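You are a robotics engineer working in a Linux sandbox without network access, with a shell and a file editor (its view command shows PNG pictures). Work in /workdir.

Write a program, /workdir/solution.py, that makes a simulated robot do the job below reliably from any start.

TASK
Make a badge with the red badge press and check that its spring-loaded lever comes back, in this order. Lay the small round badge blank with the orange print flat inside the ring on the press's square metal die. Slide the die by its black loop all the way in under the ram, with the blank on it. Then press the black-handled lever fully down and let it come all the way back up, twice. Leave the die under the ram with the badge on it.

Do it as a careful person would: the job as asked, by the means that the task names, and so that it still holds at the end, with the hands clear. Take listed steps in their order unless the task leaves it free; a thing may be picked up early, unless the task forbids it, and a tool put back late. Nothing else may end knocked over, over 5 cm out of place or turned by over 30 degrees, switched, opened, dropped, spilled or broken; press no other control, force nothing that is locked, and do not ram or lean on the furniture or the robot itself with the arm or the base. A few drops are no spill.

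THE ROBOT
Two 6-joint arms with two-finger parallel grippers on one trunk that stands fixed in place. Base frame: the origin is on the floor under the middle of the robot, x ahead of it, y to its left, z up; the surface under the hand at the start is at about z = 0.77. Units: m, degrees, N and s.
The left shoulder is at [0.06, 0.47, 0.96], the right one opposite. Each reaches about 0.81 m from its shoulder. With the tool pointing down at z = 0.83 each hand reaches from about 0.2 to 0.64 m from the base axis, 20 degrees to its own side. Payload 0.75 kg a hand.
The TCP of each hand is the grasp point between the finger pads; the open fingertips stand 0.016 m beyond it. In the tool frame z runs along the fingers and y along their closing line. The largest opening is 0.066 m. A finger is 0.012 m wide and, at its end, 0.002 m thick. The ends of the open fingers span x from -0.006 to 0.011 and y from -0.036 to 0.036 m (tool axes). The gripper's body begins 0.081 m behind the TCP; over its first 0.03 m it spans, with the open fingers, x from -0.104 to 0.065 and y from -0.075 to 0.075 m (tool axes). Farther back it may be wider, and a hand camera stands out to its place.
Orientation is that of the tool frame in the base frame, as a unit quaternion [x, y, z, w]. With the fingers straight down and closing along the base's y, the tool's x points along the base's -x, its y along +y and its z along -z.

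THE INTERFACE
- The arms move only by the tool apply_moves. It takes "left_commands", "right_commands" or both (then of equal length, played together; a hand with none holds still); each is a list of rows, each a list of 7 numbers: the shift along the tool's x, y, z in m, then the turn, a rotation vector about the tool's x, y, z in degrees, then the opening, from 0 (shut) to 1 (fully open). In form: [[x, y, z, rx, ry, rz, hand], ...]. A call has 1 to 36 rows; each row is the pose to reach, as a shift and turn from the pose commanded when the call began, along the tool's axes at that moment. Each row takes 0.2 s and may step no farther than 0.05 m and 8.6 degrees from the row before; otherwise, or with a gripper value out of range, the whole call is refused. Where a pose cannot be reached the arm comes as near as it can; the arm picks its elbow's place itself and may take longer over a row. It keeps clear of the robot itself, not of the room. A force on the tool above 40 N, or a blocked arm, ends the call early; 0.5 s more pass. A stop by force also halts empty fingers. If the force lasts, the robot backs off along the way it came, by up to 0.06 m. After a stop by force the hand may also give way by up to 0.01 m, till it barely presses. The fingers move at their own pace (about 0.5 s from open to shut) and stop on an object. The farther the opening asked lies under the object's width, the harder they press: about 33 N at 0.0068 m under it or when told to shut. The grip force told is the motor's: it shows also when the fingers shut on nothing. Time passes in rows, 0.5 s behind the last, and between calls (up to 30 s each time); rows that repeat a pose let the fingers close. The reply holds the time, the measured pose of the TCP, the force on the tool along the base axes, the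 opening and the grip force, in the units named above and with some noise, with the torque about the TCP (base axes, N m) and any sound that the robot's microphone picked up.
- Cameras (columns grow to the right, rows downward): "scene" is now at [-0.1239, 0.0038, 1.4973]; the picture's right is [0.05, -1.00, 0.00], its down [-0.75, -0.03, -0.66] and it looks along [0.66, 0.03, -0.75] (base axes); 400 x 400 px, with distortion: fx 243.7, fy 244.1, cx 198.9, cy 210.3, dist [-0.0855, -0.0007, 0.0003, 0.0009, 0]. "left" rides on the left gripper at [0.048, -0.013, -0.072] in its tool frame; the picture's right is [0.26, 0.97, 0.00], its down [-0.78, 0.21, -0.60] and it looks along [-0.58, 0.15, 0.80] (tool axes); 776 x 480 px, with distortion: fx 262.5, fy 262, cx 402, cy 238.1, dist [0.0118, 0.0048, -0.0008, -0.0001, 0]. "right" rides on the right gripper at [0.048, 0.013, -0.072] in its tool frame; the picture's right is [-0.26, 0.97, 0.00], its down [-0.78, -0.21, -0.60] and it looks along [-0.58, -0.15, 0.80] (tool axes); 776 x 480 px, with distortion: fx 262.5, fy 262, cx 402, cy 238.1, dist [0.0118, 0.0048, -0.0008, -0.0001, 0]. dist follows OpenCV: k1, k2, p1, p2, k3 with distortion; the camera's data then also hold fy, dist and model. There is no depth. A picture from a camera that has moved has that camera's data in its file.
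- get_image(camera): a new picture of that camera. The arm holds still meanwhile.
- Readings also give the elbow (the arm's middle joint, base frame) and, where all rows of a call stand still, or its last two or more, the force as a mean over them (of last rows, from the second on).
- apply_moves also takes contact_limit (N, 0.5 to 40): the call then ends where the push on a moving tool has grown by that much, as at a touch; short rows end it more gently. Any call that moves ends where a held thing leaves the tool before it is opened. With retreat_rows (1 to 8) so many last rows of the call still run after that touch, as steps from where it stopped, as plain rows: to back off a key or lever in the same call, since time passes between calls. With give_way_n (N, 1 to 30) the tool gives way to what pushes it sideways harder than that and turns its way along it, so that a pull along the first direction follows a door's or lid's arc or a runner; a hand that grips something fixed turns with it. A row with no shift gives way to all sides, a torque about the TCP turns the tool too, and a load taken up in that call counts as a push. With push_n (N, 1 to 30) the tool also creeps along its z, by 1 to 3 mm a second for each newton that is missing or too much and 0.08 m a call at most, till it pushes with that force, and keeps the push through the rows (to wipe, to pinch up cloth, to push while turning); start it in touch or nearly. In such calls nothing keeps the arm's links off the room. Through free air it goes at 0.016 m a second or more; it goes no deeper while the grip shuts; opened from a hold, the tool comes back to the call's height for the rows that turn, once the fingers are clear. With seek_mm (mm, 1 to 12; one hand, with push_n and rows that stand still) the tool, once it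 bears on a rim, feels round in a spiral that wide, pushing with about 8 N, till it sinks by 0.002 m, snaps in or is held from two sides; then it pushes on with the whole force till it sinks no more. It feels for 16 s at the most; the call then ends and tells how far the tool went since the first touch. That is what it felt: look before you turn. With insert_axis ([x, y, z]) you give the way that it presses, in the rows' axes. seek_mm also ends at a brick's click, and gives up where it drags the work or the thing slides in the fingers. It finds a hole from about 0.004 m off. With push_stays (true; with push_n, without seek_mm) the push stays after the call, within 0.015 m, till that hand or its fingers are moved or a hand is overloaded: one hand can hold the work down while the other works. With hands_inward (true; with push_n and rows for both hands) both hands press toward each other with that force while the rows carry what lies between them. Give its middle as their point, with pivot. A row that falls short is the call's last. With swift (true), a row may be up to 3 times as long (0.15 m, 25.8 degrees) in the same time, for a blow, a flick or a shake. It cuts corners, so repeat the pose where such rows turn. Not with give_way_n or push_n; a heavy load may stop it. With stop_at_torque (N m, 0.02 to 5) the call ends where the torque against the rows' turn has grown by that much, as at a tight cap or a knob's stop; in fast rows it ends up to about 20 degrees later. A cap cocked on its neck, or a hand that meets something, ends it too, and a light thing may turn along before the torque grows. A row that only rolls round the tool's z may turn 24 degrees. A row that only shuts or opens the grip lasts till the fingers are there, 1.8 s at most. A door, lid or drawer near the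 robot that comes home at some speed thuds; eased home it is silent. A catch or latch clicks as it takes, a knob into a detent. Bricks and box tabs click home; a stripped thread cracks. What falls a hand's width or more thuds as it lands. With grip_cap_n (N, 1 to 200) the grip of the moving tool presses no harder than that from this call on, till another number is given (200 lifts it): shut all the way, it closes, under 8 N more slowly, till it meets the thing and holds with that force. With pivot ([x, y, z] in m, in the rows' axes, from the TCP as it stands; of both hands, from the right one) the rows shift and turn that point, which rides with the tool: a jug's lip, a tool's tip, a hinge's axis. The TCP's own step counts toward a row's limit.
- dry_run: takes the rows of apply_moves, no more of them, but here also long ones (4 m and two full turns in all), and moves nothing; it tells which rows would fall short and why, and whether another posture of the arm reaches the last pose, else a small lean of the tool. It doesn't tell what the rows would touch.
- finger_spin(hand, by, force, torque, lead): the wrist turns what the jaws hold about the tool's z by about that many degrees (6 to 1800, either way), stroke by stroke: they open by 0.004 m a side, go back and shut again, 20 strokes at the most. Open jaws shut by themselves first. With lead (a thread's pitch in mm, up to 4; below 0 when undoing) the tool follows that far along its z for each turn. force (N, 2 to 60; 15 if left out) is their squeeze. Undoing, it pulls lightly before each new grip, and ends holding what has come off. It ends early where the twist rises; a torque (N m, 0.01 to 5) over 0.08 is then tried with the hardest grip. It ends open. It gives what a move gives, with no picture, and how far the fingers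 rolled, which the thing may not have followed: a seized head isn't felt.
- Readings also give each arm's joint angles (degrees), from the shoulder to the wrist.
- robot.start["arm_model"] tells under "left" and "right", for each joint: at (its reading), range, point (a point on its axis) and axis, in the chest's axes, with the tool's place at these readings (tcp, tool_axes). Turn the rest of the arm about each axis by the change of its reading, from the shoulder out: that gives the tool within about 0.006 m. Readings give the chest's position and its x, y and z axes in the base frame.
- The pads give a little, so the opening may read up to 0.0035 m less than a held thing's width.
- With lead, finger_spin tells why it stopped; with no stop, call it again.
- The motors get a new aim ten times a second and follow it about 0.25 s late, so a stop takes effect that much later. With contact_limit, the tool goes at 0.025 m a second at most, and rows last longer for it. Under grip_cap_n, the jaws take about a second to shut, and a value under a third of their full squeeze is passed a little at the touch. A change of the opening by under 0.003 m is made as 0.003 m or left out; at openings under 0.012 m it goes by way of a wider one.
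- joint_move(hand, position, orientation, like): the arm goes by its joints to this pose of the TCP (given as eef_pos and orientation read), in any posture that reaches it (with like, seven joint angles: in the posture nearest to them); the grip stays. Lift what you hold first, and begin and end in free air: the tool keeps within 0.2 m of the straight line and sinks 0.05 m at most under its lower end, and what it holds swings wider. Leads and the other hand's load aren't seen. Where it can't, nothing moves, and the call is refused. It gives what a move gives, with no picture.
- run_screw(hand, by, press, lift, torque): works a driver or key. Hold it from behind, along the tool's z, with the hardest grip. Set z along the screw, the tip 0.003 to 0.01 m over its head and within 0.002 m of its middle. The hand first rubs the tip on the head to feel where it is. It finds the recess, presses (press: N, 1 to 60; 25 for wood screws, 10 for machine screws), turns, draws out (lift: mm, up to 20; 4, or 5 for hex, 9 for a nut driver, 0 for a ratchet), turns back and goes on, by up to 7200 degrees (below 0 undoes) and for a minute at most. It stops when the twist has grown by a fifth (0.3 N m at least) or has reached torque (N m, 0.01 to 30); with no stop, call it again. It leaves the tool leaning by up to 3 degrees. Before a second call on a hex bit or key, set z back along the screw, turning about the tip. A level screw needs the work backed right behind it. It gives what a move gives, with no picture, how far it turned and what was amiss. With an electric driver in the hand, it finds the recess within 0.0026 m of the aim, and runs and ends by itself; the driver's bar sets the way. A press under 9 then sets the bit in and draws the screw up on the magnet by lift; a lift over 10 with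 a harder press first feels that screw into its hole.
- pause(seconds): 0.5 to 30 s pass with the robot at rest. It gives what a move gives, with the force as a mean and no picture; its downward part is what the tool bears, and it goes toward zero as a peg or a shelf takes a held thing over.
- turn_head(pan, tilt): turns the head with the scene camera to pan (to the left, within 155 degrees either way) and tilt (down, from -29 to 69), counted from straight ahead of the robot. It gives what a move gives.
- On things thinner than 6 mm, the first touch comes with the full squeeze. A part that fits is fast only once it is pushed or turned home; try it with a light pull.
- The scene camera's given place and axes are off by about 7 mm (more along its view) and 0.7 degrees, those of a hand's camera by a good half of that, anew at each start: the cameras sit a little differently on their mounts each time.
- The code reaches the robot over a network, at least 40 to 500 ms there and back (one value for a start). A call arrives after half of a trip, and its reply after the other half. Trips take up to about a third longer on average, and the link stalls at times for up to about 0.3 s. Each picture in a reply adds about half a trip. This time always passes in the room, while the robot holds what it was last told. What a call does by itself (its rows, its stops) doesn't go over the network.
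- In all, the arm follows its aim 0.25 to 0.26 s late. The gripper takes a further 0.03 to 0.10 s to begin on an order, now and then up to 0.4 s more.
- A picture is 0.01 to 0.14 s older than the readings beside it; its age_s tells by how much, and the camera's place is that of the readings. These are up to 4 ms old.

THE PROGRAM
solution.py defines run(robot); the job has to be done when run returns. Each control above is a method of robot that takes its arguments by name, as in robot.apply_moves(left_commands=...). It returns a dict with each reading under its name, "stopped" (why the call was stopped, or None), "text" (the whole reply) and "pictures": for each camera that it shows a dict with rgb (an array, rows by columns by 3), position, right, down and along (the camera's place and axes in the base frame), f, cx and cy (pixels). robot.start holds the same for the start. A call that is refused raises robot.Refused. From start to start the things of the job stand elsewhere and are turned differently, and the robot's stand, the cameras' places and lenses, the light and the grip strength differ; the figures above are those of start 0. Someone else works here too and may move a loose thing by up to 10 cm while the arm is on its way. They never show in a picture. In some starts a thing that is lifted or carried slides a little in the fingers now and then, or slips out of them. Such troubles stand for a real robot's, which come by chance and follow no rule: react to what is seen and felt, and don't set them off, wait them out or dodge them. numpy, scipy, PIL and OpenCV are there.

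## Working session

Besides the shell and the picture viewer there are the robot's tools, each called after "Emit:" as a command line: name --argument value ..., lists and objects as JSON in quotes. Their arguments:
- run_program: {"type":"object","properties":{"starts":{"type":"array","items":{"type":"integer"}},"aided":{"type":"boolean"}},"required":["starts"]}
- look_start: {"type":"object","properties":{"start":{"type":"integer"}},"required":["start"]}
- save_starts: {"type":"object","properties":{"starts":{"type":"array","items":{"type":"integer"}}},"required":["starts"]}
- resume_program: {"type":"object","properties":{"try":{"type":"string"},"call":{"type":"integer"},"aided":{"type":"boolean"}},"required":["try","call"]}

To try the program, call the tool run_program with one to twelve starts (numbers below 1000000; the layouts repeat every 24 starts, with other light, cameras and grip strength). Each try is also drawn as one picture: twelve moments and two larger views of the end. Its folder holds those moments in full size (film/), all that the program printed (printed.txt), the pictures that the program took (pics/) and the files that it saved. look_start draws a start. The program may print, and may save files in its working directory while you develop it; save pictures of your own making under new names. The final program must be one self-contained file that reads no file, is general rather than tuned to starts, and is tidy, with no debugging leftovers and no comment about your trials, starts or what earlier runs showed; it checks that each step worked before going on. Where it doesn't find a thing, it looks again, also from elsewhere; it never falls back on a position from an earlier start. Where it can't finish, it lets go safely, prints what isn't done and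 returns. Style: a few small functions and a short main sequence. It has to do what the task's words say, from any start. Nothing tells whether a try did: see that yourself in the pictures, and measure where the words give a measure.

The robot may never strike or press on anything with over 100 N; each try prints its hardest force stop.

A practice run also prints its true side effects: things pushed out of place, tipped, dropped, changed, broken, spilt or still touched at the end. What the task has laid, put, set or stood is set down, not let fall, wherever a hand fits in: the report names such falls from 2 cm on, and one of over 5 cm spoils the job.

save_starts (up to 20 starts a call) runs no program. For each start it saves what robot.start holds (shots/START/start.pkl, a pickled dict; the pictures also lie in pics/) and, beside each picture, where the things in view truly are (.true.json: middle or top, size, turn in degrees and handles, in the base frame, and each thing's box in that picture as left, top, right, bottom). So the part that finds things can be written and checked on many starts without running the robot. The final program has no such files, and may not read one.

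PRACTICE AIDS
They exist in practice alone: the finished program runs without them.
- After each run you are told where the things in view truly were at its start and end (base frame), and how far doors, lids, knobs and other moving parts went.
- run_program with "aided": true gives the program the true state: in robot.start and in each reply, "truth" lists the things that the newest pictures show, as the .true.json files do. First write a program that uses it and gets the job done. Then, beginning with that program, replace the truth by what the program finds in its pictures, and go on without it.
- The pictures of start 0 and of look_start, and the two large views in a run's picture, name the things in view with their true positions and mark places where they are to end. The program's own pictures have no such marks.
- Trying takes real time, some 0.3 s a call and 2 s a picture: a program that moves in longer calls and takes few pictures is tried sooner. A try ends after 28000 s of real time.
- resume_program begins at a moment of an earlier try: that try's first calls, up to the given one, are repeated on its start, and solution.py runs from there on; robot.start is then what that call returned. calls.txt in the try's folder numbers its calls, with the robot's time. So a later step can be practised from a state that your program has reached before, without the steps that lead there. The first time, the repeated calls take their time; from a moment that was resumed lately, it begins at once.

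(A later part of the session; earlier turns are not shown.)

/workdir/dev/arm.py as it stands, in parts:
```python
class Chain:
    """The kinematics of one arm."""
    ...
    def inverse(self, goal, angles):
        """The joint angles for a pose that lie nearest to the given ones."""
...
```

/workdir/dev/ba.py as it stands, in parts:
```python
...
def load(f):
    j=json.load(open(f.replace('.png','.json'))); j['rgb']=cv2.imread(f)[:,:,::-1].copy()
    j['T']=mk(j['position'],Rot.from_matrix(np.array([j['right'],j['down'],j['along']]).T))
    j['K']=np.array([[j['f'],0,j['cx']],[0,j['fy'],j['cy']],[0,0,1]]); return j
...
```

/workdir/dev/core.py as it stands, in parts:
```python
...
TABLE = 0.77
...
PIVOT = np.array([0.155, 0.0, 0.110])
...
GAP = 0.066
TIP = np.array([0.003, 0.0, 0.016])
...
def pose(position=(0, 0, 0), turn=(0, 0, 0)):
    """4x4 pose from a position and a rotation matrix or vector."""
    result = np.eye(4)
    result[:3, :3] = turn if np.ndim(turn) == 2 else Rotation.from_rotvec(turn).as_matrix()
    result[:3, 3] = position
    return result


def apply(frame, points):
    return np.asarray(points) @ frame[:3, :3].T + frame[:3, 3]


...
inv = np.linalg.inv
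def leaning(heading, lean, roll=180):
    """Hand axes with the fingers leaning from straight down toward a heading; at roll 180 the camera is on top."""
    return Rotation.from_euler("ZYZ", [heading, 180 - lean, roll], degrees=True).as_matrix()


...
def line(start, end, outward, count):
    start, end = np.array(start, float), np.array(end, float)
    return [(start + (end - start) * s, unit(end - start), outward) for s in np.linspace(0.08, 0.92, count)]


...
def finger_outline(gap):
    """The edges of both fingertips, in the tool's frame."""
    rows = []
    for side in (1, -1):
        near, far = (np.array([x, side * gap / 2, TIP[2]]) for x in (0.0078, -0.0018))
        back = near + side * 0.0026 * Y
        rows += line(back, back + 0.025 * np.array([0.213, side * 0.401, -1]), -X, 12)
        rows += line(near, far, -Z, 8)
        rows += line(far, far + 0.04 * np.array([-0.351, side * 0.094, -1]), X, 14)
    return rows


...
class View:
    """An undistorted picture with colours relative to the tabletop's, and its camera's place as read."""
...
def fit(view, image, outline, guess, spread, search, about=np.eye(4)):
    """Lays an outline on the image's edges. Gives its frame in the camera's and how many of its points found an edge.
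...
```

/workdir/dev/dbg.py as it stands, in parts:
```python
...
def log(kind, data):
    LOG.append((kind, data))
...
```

```bash
cd /workdir; cat dev/arm.py dev/exp.py dev/dbg.py; cat dev/fing.py; cat dev/mont.py dev/crop.py
```

```text
class Chain:
    """The kinematics of one arm."""
    JOINTS = [0, 1, 3, 4, 5, 6]

    def __init__(self, start, side):
        model, chest = start["arm_model"][side], np.array(start["chest position"])
        self.rest = np.radians(model["at"])[self.JOINTS]
        self.limits = np.radians(model["range"])[self.JOINTS]
        self.points = np.array(model["point"])[self.JOINTS] + chest
        self.axes = unit(np.array(model["axis"])[self.JOINTS])
        self.tool = pose(model["tcp"] + chest, Rotation.from_matrix(np.transpose(model["tool_axes"])).as_rotvec())

    def forward(self, angles):
        """The tool's pose, and how it changes with each joint."""
        frame, joints = np.eye(4), []
        for point, axis, angle in zip(self.points, self.axes, angles - self.rest):
            joints.append((apply(frame, point), frame[:3, :3] @ axis))
            frame = frame @ pose(point, axis * angle) @ pose(-point)
        frame = frame @ self.tool
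        return frame, np.column_stack([np.r_[np.cross(axis, frame[:3, 3] - point), axis] for point, axis in joints])

    def inverse(self, goal, angles):
        """The joint angles for a pose that lie nearest to the given ones."""
        for _ in range(50):
            frame, slopes = self.forward(angles)
            miss = np.r_[goal[:3, 3] - frame[:3, 3], turn_of(goal @ inv(frame))]
            if np.abs(miss).max() < 1e-6:
                return angles
            step = np.linalg.solve(slopes.T @ slopes + 1e-6 * np.eye(6), slopes.T @ miss)
            angles = angles + step * min(1, 0.3 / np.abs(step).max())
        raise Trouble("a pose is out of reach")


def between(start, goal, step, degrees):
    """Evenly spaced poses that lead from start to goal."""
    shift, turn = goal[:3, 3] - start[:3, 3], turn_of(inv(start) @ goal)
    count = int(max(np.linalg.norm(shift) / step, np.degrees(np.linalg.norm(turn)) / degrees)) + 1
    return [pose(s * shift) @ start @ pose(turn=s * turn) for s in np.arange(1, count + 1) / count]


class Arm:
    """Moves the fingertips to true poses, allowing for the joints' friction and for what the readings get wrong."""

    def __init__(self, robot, side):
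        self.robot, self.side, self.chain = robot, side, Chain(robot.start, side)
        self.lead = np.radians([[-0.2, -2.2, -0.55, -0.25, -0.4, -0.2], [0.2, -0.35, 0.0, 0.1, 0.25, 0.25]])
        self.turn_error, self.shift_error = np.eye(4), np.zeros(3)
        self.opening, self.mount = 1.0, None
        self.note(robot.start)
        self.aim = self.angles

    def note(self, reply):
        self.reply = reply
        tool = pose(reply[self.side + "_eef_pos"], Rotation.from_quat(reply[self.side + "_orientation"]).as_rotvec())
        self.read = tool @ pose(TIP)
        self.angles = self.chain.inverse(tool, np.radians(reply[self.side + "_joint angles"])[Chain.JOINTS])
        self.gap = reply[self.side + "_finger_gap"]

    @property
    def tips(self):
        """Where the point between the fingertips truly is, with the tool's axes."""
        return pose(self.read[:3, 3] + self.shift_error, (self.turn_error @ self.read)[:3, :3])

    def correct(self, tips):
        self.turn_error = pose(turn=tips[:3, :3] @ self.read[:3, :3].T)
        self.shift_error = tips[:3, 3] - self.read[:3, 3]

    def as_read(self, tips):
        """The tool's reading when the fingertips are truly at that pose."""
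        return pose(tips[:3, 3] - self.shift_error, (inv(self.turn_error) @ tips)[:3, :3]) @ pose(-TIP)

    def send(self, aims, **options):
        """Plays joint aims as rows."""
        before = inv(self.chain.forward(self.aim)[0])
        steps = [before @ self.chain.forward(aim)[0] for aim in aims]
        rows = [np.r_[step[:3, 3], np.degrees(turn_of(step)), self.opening].tolist() for step in steps]
        self.note(self.robot.apply_moves(**{self.side + "_commands": rows}, **options))
        self.aim = aims[-1]
        log('move', dict(side=self.side, aim=self.aim, angles=self.angles, reply={k: v for k, v in self.reply.items() if k not in ('pictures',)}, tips=self.tips))
        if self.reply["stopped"]:
            print('STOPPED', self.reply['text'])
            self.aim = self.angles
        return not self.reply["stopped"]

    def move(self, *goals, step=0.02, degrees=6, learn=True):
        """Goes through poses in straight lines. Each joint is aimed ahead by what its friction takes."""
        path = [p for leg in zip((self.tips,) + goals, goals) for p in between(*leg, step, degrees)]
        aims, aim, turned, angles, first = [], self.aim, self.angles, self.angles, self.angles
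        rising = np.zeros(6, int)
        for tips in path:
            angles = self.chain.inverse(self.as_read(tips), angles)
            going = np.abs(angles - turned) > np.radians(0.08)
            rising = np.where(going, angles > turned, rising)
            aim = np.where(going, angles + self.lead[rising, range(6)], aim)
            turned = np.where(going, angles, turned)
            aims.append(aim)
        for start in range(0, len(aims), 36):
            if not self.send(aims[start:start + 36]):
                return False
        if learn:
            asked = np.abs(angles - first) > np.radians(0.08)
            self.lead[rising, range(6)] += asked * np.clip(0.5 * (angles - self.angles), -0.005, 0.005)
        return True

    def settle(self, goal, within=0.0015, tries=8):
        for i in range(tries):
            miss = np.linalg.norm(goal[:3, 3] - self.tips[:3, 3])
            if miss < within:
                break
            self.move(goal, step=0.01)
            print('   settle', ((self.tips - goal)[:3, 3] * 1000).round(1), np.degrees(turn_of(self.tips @ inv(goal))).round(1))

    def grip(self, gap, **options):
        self.opening = min(1.0, gap / GAP)
        self.send([self.aim] * 4, **options)

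    def swing(self, goal, like):
        """Goes by the joints through free air, into the posture nearest to the given one."""
        tool = self.as_read(goal)
        self.aim = self.chain.inverse(tool, np.radians(like))
        self.note(self.robot.joint_move(hand=self.side, position=tool[:3, 3].tolist(),
                                        orientation=Rotation.from_matrix(tool[:3, :3]).as_quat().tolist(),
                                        like=np.insert(np.degrees(self.aim), 2, 0).tolist()))

    def look(self):
        picture = self.robot.get_image(camera=self.side)
        log('look', dict(side=self.side, picture=picture['pictures'][self.side], truth=picture.get('truth'), read=self.read, tips=self.tips, mount=self.mount, gap=self.gap, angles=self.angles))
        return View(picture["pictures"][self.side])

    def calibrate(self):
        """Finds how the camera sits on the hand, from the open fingers in its picture."""
        view = self.look()
        given = inv(view.place) @ self.read @ pose(-TIP)
        fits = [fit(view, -view.rgb[..., 0], finger_outline(GAP), pose(depth * Z) @ given,
                    (0.005, 0.005, 0.008, 0.004, 0.004, 0.004), 36) for depth in (-0.008, 0, 0.008)]
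        tool, count = max(fits, key=lambda found: found[1])
        print('calib', [round(f[1]) for f in fits], (tool - given)[:3, 3] * 1000)
        self.mount = inv(tool @ pose(TIP))

    @property
    def camera(self):
        return self.tips @ self.mount

    def sight(self, press, slid=0.0, search=30):
        """Corrects the hand's pose by a look at the press."""
        view = self.look()
        guess = inv(self.camera) @ press
        found, count = fit(view, view.red, press_outline(inv(guess)[:3, 3], slid), guess, (0.02,) * 3 + (0.06,) * 3, search)
        old = self.tips
        self.correct(press @ inv(found) @ inv(self.mount))
        print('sight', round(count), 'tips', apply(inv(press), self.tips[:3, 3]) * 1000, 'jump', ((self.tips - old)[:3, 3] * 1000).round(1), 'shift', (self.shift_error * 1000).round(1), 'turn', np.degrees(turn_of(self.turn_error)).round(1))
        log('sight', dict(found=found, count=count, tips=self.tips, press=press, slid=slid))
        return view


def bearing(p):
    return np.degrees(np.arctan2(p[1] - 0.47, p[0] - 0.06))

def truth(robot, name):
    return [t for t in robot.get_image(camera='scene')['truth'] if t['name'] == name]

def main(robot):
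    press = spot_press(View(robot.start['pictures']['scene']))
    T = robot.start['truth']
    die = np.array([t for t in T if 'top' in t][0]['top'])
    blank = np.array([t for t in T if t['name'] == 'badge blank'][0]['centre'])
    blank = apply(press, blank - die + [0, 0, DIE_TOP]); blank[2] = TABLE
    arm = Arm(robot, 'left')
    ring = apply(press, [0, 0, DIE_TOP])
    Rr = leaning(bearing(ring) - 15, 34); Rb = leaning(bearing(blank) - 15, 34)
    like = (45, 25, 75, 10, 45, 160)
    arm.swing(pose(apply(press, [-0.06, 0.13, 0.20]), Rr), like)
    print(np.degrees(arm.angles))
    arm.calibrate()
    arm.sight(press, search=50)
    arm.move(pose(apply(press, [-0.02, 0.06, 0.12]), Rr)); arm.sight(press)
    arm.move(pose(blank + 0.10 * Z, Rb)); print(np.degrees(arm.angles)); arm.look()
    arm.grip(0.056)
    arm.settle(pose(blank + 0.035 * Z, Rb)); arm.look()
    arm.settle(pose(blank + 0.015 * Z, Rb)); arm.look()
    robot.get_image(camera='scene')
    print(np.degrees(arm.lead))
    arm.move(pose(blank + 0.08 * Z, Rb), pose(ring + 0.05 * Z, Rr)); arm.sight(press)
    arm.grip(0.038)
    arm.settle(pose(ring + 0.025 * Z, Rr)); arm.sight(press)
    arm.settle(pose(ring + 0.012 * Z, Rr)); arm.sight(press)
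    arm.settle(pose(ring + 0.012 * Z, Rr), 0.0007); arm.sight(press)
    for z in (0.006, 0.003, 0, -0.003, -0.006, -0.009):
        arm.move(pose(ring + z * Z, Rr), learn=False); print(z, arm.reply['left_ft_force']); arm.sight(press)
    arm.move(pose(ring + 0.05 * Z, Rr)); arm.sight(press)
    print(np.degrees(arm.lead))


import pickle
np.set_printoptions(precision=2, suppress=True, linewidth=200)
LOG = []
def log(kind, data):
    LOG.append((kind, data))
def run(robot):
    try:
        main(robot)
    finally:
        pickle.dump(LOG, open('log.pkl', 'wb'))
import sys; sys.path.insert(0,'dev')
from lib0 import *
from ba import proj
from scipy.optimize import least_squares
from scipy.ndimage import map_coordinates
D=[]
for s in range(24):
    d=pickle.load(open(f'shots/{s}/start.pkl','rb')); j=d['pictures']['left']
    j['K']=np.array([[j['f'],0,j['cx']],[0,j['fy'],j['cy']],[0,0,1]])
    j['g']=cv2.GaussianBlur(j['rgb'][...,0].astype(np.float32),(0,0),0.8); D.append(j)
al=np.array([-0.5772,0.1534,0.8020]); rt=np.array([0.2562,0.9666,0.]); 
M0=mk([.0482,-.0128,-.0724],Rot.from_matrix(np.array([rt,np.cross(al,rt),al]).T))
def model(p,g=.066):
    P=[];Q=[]
    for sy,pp in((1,p[:8]),(-1,p[:8])):
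        xb,xc,k1,k2,k3,t,k4,dz=pp
        B=np.array([xb,sy*g/2,.016]);C=np.array([xc,sy*g/2,.016+dz]);B2=B+[0,sy*t,0]
        for a,b,n in((B2+.025*np.array([k1,sy*k2,-1]),B2,12),(B,C,8),(C,C+.04*np.array([-k3,sy*k4,-1]),14)):
            w=np.linspace(.15,.85,n)[:,None]; P.append(a+(b-a)*w); Q.append(np.tile((b-a)/np.linalg.norm(b-a)*sy,(n,1)))
    return np.vstack(P),np.vstack(Q)
def pn(j,M,P,Q):
    uv=proj(j,M,P); t=proj(j,M,P+1e-4*Q)-uv; t/=np.linalg.norm(t,axis=1)[:,None]
    return uv,np.c_[-t[:,1],t[:,0]]
def samp(g,uv): return map_coordinates(g,[uv[...,1],uv[...,0]],order=1,mode='nearest')
p=np.array([.0075,-.0025,.27,.21,.16,.002,0,0])
# first guess from hand-read corners of start 0
def MM(x): return M0@mk(x[:3],Rot.from_rotvec(x[3:]))
X=np.zeros((24,6))
for it in range(5):
    P,Q=model(p); obs=[]
    for s,j in enumerate(D):
        if it<2:
            best=None
            for dz in np.arange(-.014,.0141,.002):
                uv,n=pn(j,MM(np.array([0,0,dz,0,0,0])),P,Q)
                sh=np.stack(np.meshgrid(np.arange(-36,37,2),np.arange(-36,37,2)),-1).reshape(-1,1,2)
                c=np.clip(samp(j['g'],uv+sh+3*n)-samp(j['g'],uv+sh-3*n),-60,60).mean(1)
                k=c.argmax()
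                if best is None or c[k]>best[0]: best=(c[k],dz,sh[k,0])
            X[s]=[-best[2][0]/262*.1,-best[2][1]/262*.1,best[1],0,0,0]
            pass
        uv,n=pn(j,MM(X[s]),P,Q); R=[10,6,4,3,3][it]; t=np.arange(-R,R+.1,.25)
        pr=samp(j['g'],uv[:,None]+t[None,:,None]*n[:,None]); gr=np.gradient(pr,axis=1)*4
        k=gr.argmax(1); w=np.clip(gr-.5*gr.max(1)[:,None],0,None)*(np.abs(t[None]-t[k][:,None])<2.5); off=(w*t).sum(1)/(w.sum(1)+1e-9)
        obs.append((uv+off[:,None]*n,n,np.clip(gr.max(1)/25,0,1)))
    def res(x):
        P,Q=model(x[:8]); out=[(x[5:6]-.002)/.001]
        for s,j in enumerate(D):
            e=x[8+6*s:14+6*s]; o,n,w=obs[s]
            out+=[((proj(j,MM(e),P)-o)*n).sum(1)*w/.3,e/np.r_[.003,.003,.005,[.005]*3]]
        return np.concatenate(out)
    r=least_squares(res,np.r_[p,X.ravel()],x_scale=.001,loss='soft_l1',max_nfev=40)
    p=r.x[:8]; X=r.x[8:].reshape(24,6); print(p,np.median(np.abs(r.fun))*.3)
print((X*np.r_[[1000]*3,[57.3]*3]).round(2)); print(X.mean(0)*1000,X.std(0)*1000)
A=[]
P,Q=model(p)
for s in range(6):
    j=D[s]; c=cv2.resize(j['rgb'][130:330,230:570,::-1],None,fx=2,fy=2,interpolation=cv2.INTER_CUBIC)
    for q in proj(j,MM(X[s]),P): cv2.circle(c,tuple(((q-[230,130]+.5)*2).astype(int)),1,(0,255,0),1)
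    A.append(c[::-1,::-1])
cv2.imwrite('m.png',np.vstack([np.hstack(A[i:i+2]) for i in range(0,6,2)]))
import sys,cv2,numpy as np
out=sys.argv[1]; cols=int(sys.argv[2]); fs=sys.argv[3:]
ims=[]
for f in fs:
    im=cv2.imread(f)
    if im.shape[1]==776: im=im[::-1,::-1].copy()
    else:
        im=cv2.resize(im,(480,480)); im=np.pad(im,((0,0),(0,296),(0,0)))
    cv2.putText(im,f.split('/')[-1]+' '+f.split('/')[-3],(5,20),0,0.6,(0,255,255),2)
    ims.append(im)
while len(ims)%cols: ims.append(ims[0]*0)
cv2.imwrite(out,np.vstack([np.hstack(ims[i:i+cols]) for i in range(0,len(ims),cols)]))
import sys,cv2,numpy as np
# crop.py out file x0 y0 x1 y1 scale  (coordinates in the upright picture for hand cameras)
out,f=sys.argv[1:3]; x0,y0,x1,y1,s=map(int,sys.argv[3:8])
im=cv2.imread(f)
if im.shape[1]==776: im=im[::-1,::-1].copy()
c=cv2.resize(im[y0:y1,x0:x1],None,fx=s,fy=s,interpolation=cv2.INTER_CUBIC)
for x in range((x0//20+1)*20,x1,20):
    cv2.line(c,(int((x-x0+.5)*s),0),(int((x-x0+.5)*s),8),(0,255,0),1); cv2.putText(c,str(x),(int((x-x0)*s)-10,20),0,0.4,(0,255,0),1)
for y in range((y0//20+1)*20,y1,20):
    cv2.line(c,(0,int((y-y0+.5)*s)),(8,int((y-y0+.5)*s)),(0,255,0),1); cv2.putText(c,str(y),(10,int((y-y0)*s)+5),0,0.4,(0,255,0),1)
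cv2.imwrite(out,c)
```

```bash
cd /workdir; python - <<'E'
import re
s=open('dev/core.py').read()
s=s.replace("np.array([0.213, side * 0.401, -1]), -X, 12)","np.array([0.213, side * 0.401, -1]), X, 12)").replace("line(near, far, -Z, 8)","line(near, far, Z, 8)").replace("np.array([-0.351, side * 0.094, -1]), X, 14)","np.array([-0.351, side * 0.094, -1]), -X, 14)")
open('dev/core.py','w').write(s)
E
cat > dev/t2.py <<'E'
import sys,pickle,time; sys.path.insert(0,'dev')
from core import *
np.set_printoptions(precision=1,suppress=True,linewidth=200)
def calib(pic,read):
    view=View(pic)
    given = inv(view.place) @ read
    fits = [fit(view, -view.rgb[..., 0], finger_outline(GAP), pose(depth * Z) @ given,
                    (0.005, 0.005, 0.008, 0.004, 0.004, 0.004), 36) for depth in (-0.008, 0, 0.008)]
    tool, count = max(fits, key=lambda found: found[1])
    return [round(f[1]) for f in fits], (apply(tool,TIP) - apply(given,TIP))*1000
for s in range(24):
    d=pickle.load(open(f'shots/{s}/start.pkl','rb'))
    t=time.time()
    print(s,*calib(d['pictures']['left'],pose(d['left_eef_pos'],Rotation.from_quat(d['left_orientation']).as_rotvec())),round(time.time()-t,1))
for r in ('005_start7','005_start8'):
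    L=pickle.load(open(f'runs/{r}/log.pkl','rb'))
    for k,e in L:
        if k=='look' and e['gap']>0.064: print(r,*calib(e['picture'],e['read']@pose(-TIP)))
E
python dev/t2.py
```

```text
0 [66, 67, 67] [-0.2 -1.2  5.4] 0.1
1 [68, 68, 68] [-1.9  0.8  1.8] 0.1
2 [68, 68, 36] [-3.   4.5 -4.6] 0.1
3 [67, 67, 66] [ 1.7 -3.9 -3.3] 0.1
4 [65, 65, 31] [ 1.   0.7 -5.2] 0.1
5 [67, 67, 37] [-1.3  4.4 -0.2] 0.1
6 [66, 66, 66] [ 2.5 -4.5 -7.7] 0.1
7 [65, 65, 65] [ 0.6 -2.   5.1] 0.1
8 [67, 67, 67] [ 0.5 -3.8  8.8] 0.1
9 [68, 68, 68] [5.3 4.2 4.7] 0.1
10 [60, 60, 60] [ 1.1 -0.1 -1.9] 0.1
11 [67, 67, 67] [ 1.8  0.7 -3.4] 0.1
12 [46, 64, 64] [ 1.8 -2.1 -0.7] 0.1
13 [67, 67, 34] [-0.9 -1.1 -3. ] 0.1
14 [64, 64, 64] [1.3 1.8 1.2] 0.1
15 [66, 66, 66] [ 3.1  4.5 -1.4] 0.1
16 [67, 67, 67] [-4.1  3.7  8.9] 0.1
17 [28, 66, 37] [ -2.8  -3.7 -12.5] 0.1
18 [68, 68, 68] [1.9 3.1 1. ] 0.1
19 [66, 66, 66] [ 0.5 -1.  -2.7] 0.1
20 [63, 63, 33] [-1.4 -0.4 -3.1] 0.1
21 [64, 64, 32] [-2.   0.8 -4.7] 0.1
22 [66, 66, 66] [0.5 2.1 3.5] 0.1
23 [68, 68, 68] [ 4.   0.6 -1.3] 0.1
005_start7 [57, 57, 57] [ 1.2 -2.   5. ]
005_start7 [57, 57, 57] [ 1.2 -2.   5. ]
005_start7 [68, 68, 68] [ 0.9 -3.2  5.6]
005_start7 [68, 68, 68] [ 0.4 -2.4  5. ]
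005_start8 [60, 60, 60] [ 0.3 -4.7  8.7]
005_start8 [60, 60, 60] [ 0.3 -4.7  8.8]
005_start8 [66, 66, 66] [ 0.3 -5.4  8.6]
005_start8 [67, 67, 67] [-0.4 -4.5  8. ]
```

```bash
cd /workdir; ls runs/005_start8 runs/005_start8/pics runs/005_start8/film; cat runs/005_start8/printed.txt | head -80; cat shots/0/pics/000_scene.true.json
```

```text
runs/005_start8:
calls.txt
film
film.png
log.pkl
pics
printed.txt
solution.py

runs/005_start8/film:
00_0s.png
01_5s.png
02_5s.png
03_11s.png
04_15s.png
05_20s.png
06_20s.png
07_25s.png
08_30s.png
09_35s.png
10_35s.png
11_37s.png

runs/005_start8/pics:
000_left.json
000_left.png
000_right.json
000_right.png
000_scene.json
000_scene.png
002_left.json
002_left.png
003_left.json
003_left.png
006_left.json
006_left.png
008_left.json
008_left.png
013_left.json
013_left.png
015_left.json
015_left.png
016_scene.json
016_scene.png
018_left.json
018_left.png
027_left.json
027_left.png
031_left.json
031_left.png
032_left.json
032_left.png
035_left.json
035_left.png
037_left.json
037_left.png
039_left.json
039_left.png
041_left.json
041_left.png
044_left.json
044_left.png
046_left.json
046_left.png
[ 37.37  10.53  98.19  21.02  42.49 141.85]
calib [5, 5, 7] [ 4.22  9.29 13.  ]
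sight 132 tips [-51.15 128.37 194.49] jump [10.3 -1.1 -4.9] shift [10.3 -1.1 -4.9] turn [ 0.6 -0.9 -1.3]
sight 133 tips [-22.28  59.67 119.24] jump [-1.3 -1.8  0.3] shift [ 9.  -2.9 -4.6] turn [ 0.5 -1.1 -1.6]
[ 32.99  27.31  92.37  20.69  29.93 148.25]
   settle [ 0.8 -1.2  4.1] [-0.2 -0.3  0.2]
   settle [ 0.1 -0.7  1. ] [-0.4 -0.2  0.1]
   settle [1.3 0.5 0.5] [-0.1 -0.5  0.1]
[[-0.24 -2.2  -0.64 -0.08 -0.28 -0.01]
 [ 0.14 -0.19  0.02  0.06  0.25 -0.01]]
sight 113 tips [-4.59  2.24 84.55] jump [-1.1 -0.4  2.3] shift [ 7.8 -3.3 -2.4] turn [ 0.7 -1.1 -1.7]
   settle [-0.3  1.8 -4.4] [0.7 0.3 0.1]
   settle [-0.1  0.5 -3.9] [ 0.3  0.3 -0.2]
   settle [ 0.8  0.6 -4.1] [0.1 0.  0.1]
   settle [-2.   2.1 -5.9] [ 0.5  0.6 -0. ]
   settle [ 0.8  0.4 -0.9] [0.1 0.1 0.4]
sight 99 tips [ 0.84  0.81 60.57] jump [0.  0.4 0.4] shift [ 7.9 -2.9 -1.9] turn [ 0.4 -1.2 -1.7]
   settle [ 0.4  0.5 -1.9] [-0.2  0.2  0.3]
   settle [-1.8 -0.7 -2.8] [ 0.2  0.2 -0.1]
   settle [-0.4  0.2 -0.3] [ 0.2  0.1 -0.3]
sight 89 tips [-0.43  0.23 47.9 ] jump [-0.   0.   0.2] shift [ 7.9 -2.9 -1.7] turn [ 0.7 -1.1 -1.7]
sight 92 tips [-0.3   0.02 48.11] jump [ 0.1 -0.2  0.2] shift [ 8.  -3.1 -1.5] turn [ 0.8 -1.1 -1.6]
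0.006 [3.8, -5.0, 5.5]
sight 86 tips [ 0.12 -0.01 40.26] jump [-0.2 -0.  -1.1] shift [ 7.8 -3.1 -2.6] turn [ 0.9 -1.2 -1.6]
0.003 [-2.6, 2.8, 5.7]
sight 89 tips [-0.29  0.18 40.18] jump [-0.2 -0.1  0.7] shift [ 7.5 -3.2 -1.9] turn [ 1.1 -1.4 -1.7]
0 [-3.8, 4.0, 9.2]
sight 82 tips [ 0.21 -0.03 40.15] jump [-0.5  0.  -0.3] shift [ 7.  -3.2 -2.1] turn [ 0.7 -1.4 -1.6]
-0.003 [-16.2, 16.1, 6.8]
sight 82 tips [ 6.02 -1.74 40.3 ] jump [ 1.5 -0.1  0.4] shift [ 8.5 -3.3 -1.7] turn [ 0.7 -1.2 -1.6]
-0.006 [11.7, -8.1, 11.1]
sight 84 tips [ 6.25 -1.88 40.06] jump [-0.8  0.  -0.4] shift [ 7.7 -3.2 -2.1] turn [ 0.6 -1.1 -1.4]
-0.009 [5.1, -4.5, 11.6]
sight 78 tips [ 5.37 -2.02 40.  ] jump [-0.  -0.   0.1] shift [ 7.7 -3.3 -2.1] turn [ 0.7 -1.2 -1.6]
Traceback (most recent call last):
  File "solution.py", line 411, in run
    main(robot)
    ~~~~^^^^^^^
  File "solution.py", line 400, in main
    arm.move(pose(ring + 0.05 * Z, Rr)); arm.sight(press)
    ~~~~~~~~^^^^^^^^^^^^^^^^^^^^^^^^^^^
  File "solution.py", line 308, in move
    if not self.send(aims[start:start + 36]):
           ~~~~~~~~~^^^^^^^^^^^^^^^^^^^^^^^^
  File "solution.py", line 287, in send
    self.note(self.robot.apply_moves(**{self.side + "_commands": rows}, **options))
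              ~~~~~~~~~~~~~~~~~~~~~~^^^^^^^^^^^^^^^^^^^^^^^^^^^^^^^^^^^^^^^^^^^^^^
Refused: row 1 steps farther than a row can; nothing moved
{"time_s": 0.0, "things": [{"name": "badge blank", "centre": [0.634, 0.186, 0.774], "size": [0.038, 0.038, 0.007], "yaw": -56.0, "tilt": 0, "foot_top_z": [0.77, 0.777], "box": [159, 186, 167, 193]}, {"name": "badge die", "top": [0.47, 0.0, 0.806], "size": [0.044, 0.044], "yaw": -90.0}, {"name": "badge die", "centre": [0.464, 0.0, 0.798], "handles": [[0.407, 0.0, 0.798]], "moves": "slides", "axis": [1.0, 0.0, 0.0], "now": 0.0, "shut_open": [0.0, 0.095], "box": [195, 208, 214, 231]}, {"name": "badge press lever", "centre": [0.559, 0.0, 0.955], "handles": [[0.527, 0.0, 1.031]], "moves": "turns", "axis": [0.0, -1.0, 0.0], "pivot": [0.625, 0.0, 0.88], "now": -0.0, "shut_open": [0.0, 60.0], "box": [201, 148, 211, 187]}, {"name": "taper candle", "centre": [0.633, -0.405, 1.103], "size": [0.021, 0.021, 0.205], "yaw": 90.0, "tilt": 0, "foot_top_z": [1.001, 1.206], "box": [314, 92, 342, 147]}, {"name": "taper candle", "centre": [0.73, -0.39, 1.148], "size": [0.021, 0.021, 0.205], "yaw": 90.0, "tilt": 0, "foot_top_z": [1.046, 1.251], "box": [306, 65, 333, 122]}, {"name": "taper candle", "centre": [0.744, -0.487, 1.103], "size": [0.021, 0.021, 0.205], "yaw": 90.0, "tilt": 0, "foot_top_z": [1.001, 1.206], "box": [326, 79, 354, 133]}]}
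```

View /workdir/runs/005_start8/film.png

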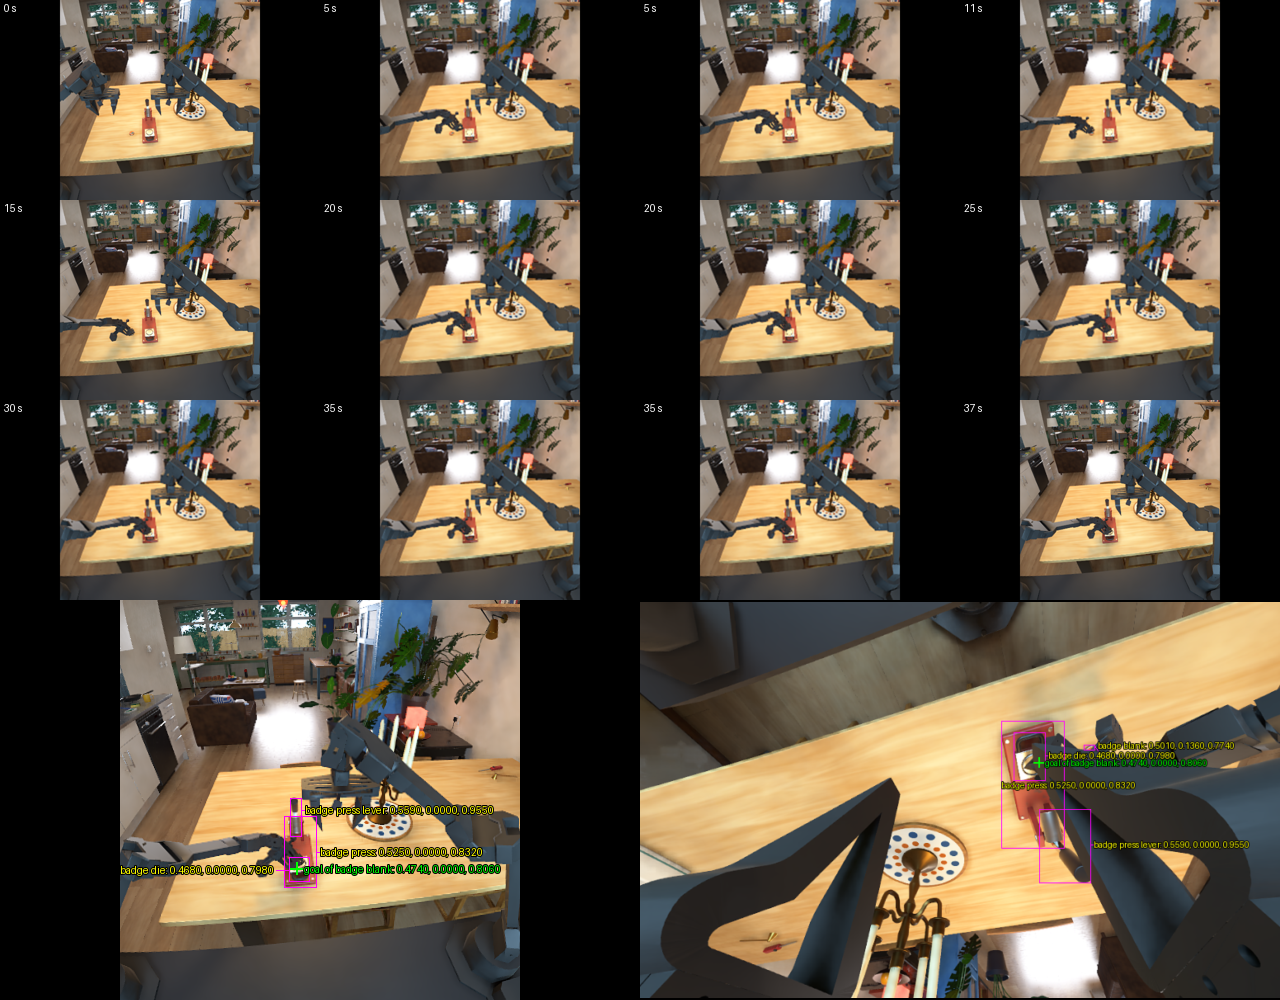

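```bash
cd /workdir; cat > dev/t3.py <<'E'
import sys,pickle,time; sys.path.insert(0,'dev')
exec(open('dev/core.py').read()+open('dev/arm.py').read())
np.set_printoptions(precision=0,suppress=True,linewidth=200)
d=pickle.load(open('shots/0/start.pkl','rb'))
C=Chain(d,'left'); print(np.degrees(C.limits))
def ik(T,like=(45,25,75,10,45,160)):
    w=apply(T,-0.216*Z-0.003*X)-[0.06,0.47,0.96]
    try: q=np.degrees(C.inverse(T@pose(-TIP),np.radians(like)))
    except Trouble: q=None
    return q, round(float(np.linalg.norm(w)),3)
if __name__=='__main__':
  for px,py in ((0.52,-0.05),(0.47,0.05)):
    P=pose((px,py,TABLE))
    print('slide',px,py)
    for lean,back in ((35,22),(40,22),(40,30),(45,15)):
        for s in (0,0.095):
            print(lean,back,s,*ik(P@pose((-0.063+s,0,0.026),-np.radians(back)*Y)@pose(turn=leaning(-90,lean))))
    print('lever')
    for h,lean,roll in ((-70,90,180),(-70,75,180),(-60,90,180),(-70,90,0),(-70,90,90)):
        for th in (57,40,20,-3):
            l=lean if th==57 else lean-(57-th)*0.5
            print(h,l,roll,th,*ik(P@pose(PIVOT,np.radians(th)*Y)@pose((-0.195,-0.02,0.02),leaning(h,l,roll)),(45,25,75,10,45,roll-20)))
E
python dev/t3.py; python - <<'E'
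import pickle
L=pickle.load(open('/workdir/runs/005_start8/log.pkl','rb'))
for k,e in L[-8:]:
    if k=='move': print([ (t['name'],t.get('now')) for t in e['reply'].get('truth',[])])
print(e if k=='move' else [x for k,x in L if k=='move'][-1]['reply']['text'])
E
```

```text
[[-175.  175.]
 [-104.   70.]
 [   2.  178.]
 [-175.  175.]
 [-105.  126.]
 [-175.  175.]]
slide 0.52 -0.05
35 22 0 [ 50.  47.  75.  24.  19. 113.] 0.515
35 22 0.095 [ 43.  62.  45.  21.  36. 112.] 0.58
40 22 0 [48. 47. 78. 47. 17. 89.] 0.506
40 22 0.095 [ 41.  62.  49.  33.  32. 101.] 0.574
40 30 0 [50. 46. 82. 64.  8. 69.] 0.493
40 30 0.095 [43. 59. 57. 36. 21. 93.] 0.559
45 15 0 [46. 49. 76. 61. 25. 79.] 0.512
45 15 0.095 [39. 65. 43. 43. 40. 97.] 0.582
lever
-70 90 180 57 None 0.609
-70 81.5 180 40 [ 38.  46.  50.  69.  43. 141.] 0.571
-70 71.5 180 20 [ 41.  41.  68.  75.  34. 112.] 0.533
-70 60.0 180 -3 [46. 42. 78. 89. 19. 77.] 0.505
-70 75 180 57 None 0.658
-70 66.5 180 40 None 0.619
-70 56.5 180 20 [ 41.  47.  48.  43.  51. 144.] 0.576
-70 45.0 180 -3 [ 48.  44.  66.  29.  29. 136.] 0.539
-60 90 180 57 None 0.611
-60 81.5 180 40 [ 41.  43.  53.  53.  36. 157.] 0.567
-60 71.5 180 20 [ 45.  38.  72.  65.  22. 126.] 0.524
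-60 60.0 180 -3 [ 50.  40.  82. 114.   9.  59.] 0.495
-70 90 0 57 None 0.614
-70 81.5 0 40 [ 37.  47.  47.  67.  44. -37.] 0.576
-70 71.5 0 20 [ 41.  41.  66.  73.  35. -65.] 0.537
-70 60.0 0 -3 [  46.   42.   77.   85.   19. -100.] 0.508
-70 90 90 57 None 0.611
-70 81.5 90 40 [  38.   46.   49.   68.   43. -128.] 0.573
-70 71.5 90 20 [  42.   41.   68.   74.   34. -156.] 0.534
-70 60.0 90 -3 [ 46.  42.  78.  88.  19. 168.] 0.505
slide 0.47 0.05
35 22 0 [ 46.  32. 107.  80.  10.  53.] 0.407
35 22 0.095 [38. 41. 87. 50. 20. 78.] 0.477
40 22 0 [ 44.  32. 109. 104.  16.  27.] 0.399
40 22 0.095 [36. 42. 89. 68. 22. 59.] 0.472
40 30 0 [ 46.  32. 112. 142.  16. -13.] 0.386
40 30 0.095 [38. 41. 94. 93. 16. 30.] 0.456
45 15 0 [ 41.  34. 107.  95.  25.  38.] 0.407
45 15 0.095 [33. 44. 86. 70. 31. 60.] 0.483
lever
-70 90 180 57 [ 29.  30.  74.  80.  48. 141.] 0.517
-70 81.5 180 40 [ 31.  25.  88.  85.  45. 116.] 0.476
-70 71.5 180 20 [ 36.  23. 100.  92.  38.  88.] 0.434
-70 60.0 180 -3 [ 41.  26. 109. 117.  27.  43.] 0.4
-70 75 180 57 [ 27.  40.  51.  64.  67. 159.] 0.569
-70 66.5 180 40 [ 30.  31.  71.  61.  59. 139.] 0.526
-70 56.5 180 20 [ 36.  25.  87.  57.  44. 121.] 0.478
-70 45.0 180 -3 [ 44.  25. 100.  56.  20. 105.] 0.433
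-60 90 180 57 [ 31.  27.  73.  65.  41. 155.] 0.519
-60 81.5 180 40 [ 35.  21.  89.  75.  34. 128.] 0.47
-60 71.5 180 20 [ 40.  19. 103.  95.  25.  91.] 0.422
-60 60.0 180 -3 [ 46.  25. 112. 146.  21.  23.] 0.387
-70 90 0 57 [ 28.  31.  72.  79.  49. -38.] 0.522
-70 81.5 0 40 [ 31.  26.  86.  84.  46. -62.] 0.481
-70 71.5 0 20 [ 36.  23.  99.  90.  38. -90.] 0.438
-70 60.0 0 -3 [  42.   26.  108.  116.   26. -135.] 0.402
-70 90 90 57 [  29.   30.   73.   80.   48. -128.] 0.52
-70 81.5 90 40 [  32.   25.   87.   84.   45. -153.] 0.478
-70 71.5 90 20 [  36.   23.  100.   92.   37. -181.] 0.435
-70 60.0 90 -3 [ 42.  26. 109. 117.  26. 133.] 0.4
[('badge blank', None), ('badge die', None), ('badge die', 0.0047), ('badge press lever', -0.0), ('badge press', None)]
[('badge blank', None), ('badge die', None), ('badge die', 0.0038), ('badge press lever', -0.0), ('badge press', None)]
time_s: 36.2
left_eef_pos: [0.4833, 0.002, 0.8233]
left_orientation: [0.824, -0.476, 0.258, 0.166]
left_ft_force: [5.1, -4.5, 11.6]
left_wrist_torque: [-0.36, -0.21, 0.14]
left_finger_gap: 0.0377
left_grasp_force: 0.0
left_joint angles: [44.6, 45.3, 0.0, 73.1, 22.1, 28.9, 148.3]
left_elbow: [0.2421, 0.291, 1.129]
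right_eef_pos: [0.2749, -0.0949, 1.1638]
right_orientation: [-0.001, 1.0, -0.006, -0.003]
right_ft_force: [-0.5, -0.7, -0.1]
right_wrist_torque: [0.02, 0.02, -0.01]
right_finger_gap: 0.0659
right_grasp_force: 0.0
right_joint angles: [60.2, 24.3, 0.0, 34.7, 0.0, 121.8, 60.0]
right_elbow: [0.148, -0.316, 1.209]
left joints allow a turn about the tool's z of: [320.0, -20.0]
chest position: [-0.0, 0.0001, 0.9599]
chest axes: [[1.0, 0.0, 0.0002], [0.0, 1.0, 0.0], [-0.0002, 0.0, 1.0]]
head pan, tilt: [-7.0, 37.2]
```

```bash
cd /workdir; python dev/mont.py m.png 2 runs/005_start8/pics/{002,008,013,015}_left.png runs/005_start7/pics/00[0-9]_left.png; ls runs/005_start7/pics/*left.png | head -12; python dev/crop.py c1.png runs/005_start8/pics/015_left.png 280 150 480 330 4
```

```text
runs/005_start7/pics/000_left.png
runs/005_start7/pics/002_left.png
runs/005_start7/pics/003_left.png
runs/005_start7/pics/006_left.png
runs/005_start7/pics/008_left.png
runs/005_start7/pics/020_left.png
runs/005_start7/pics/023_left.png
runs/005_start7/pics/026_left.png
runs/005_start7/pics/033_left.png
runs/005_start7/pics/044_left.png
runs/005_start7/pics/054_left.png
runs/005_start7/pics/057_left.png
```

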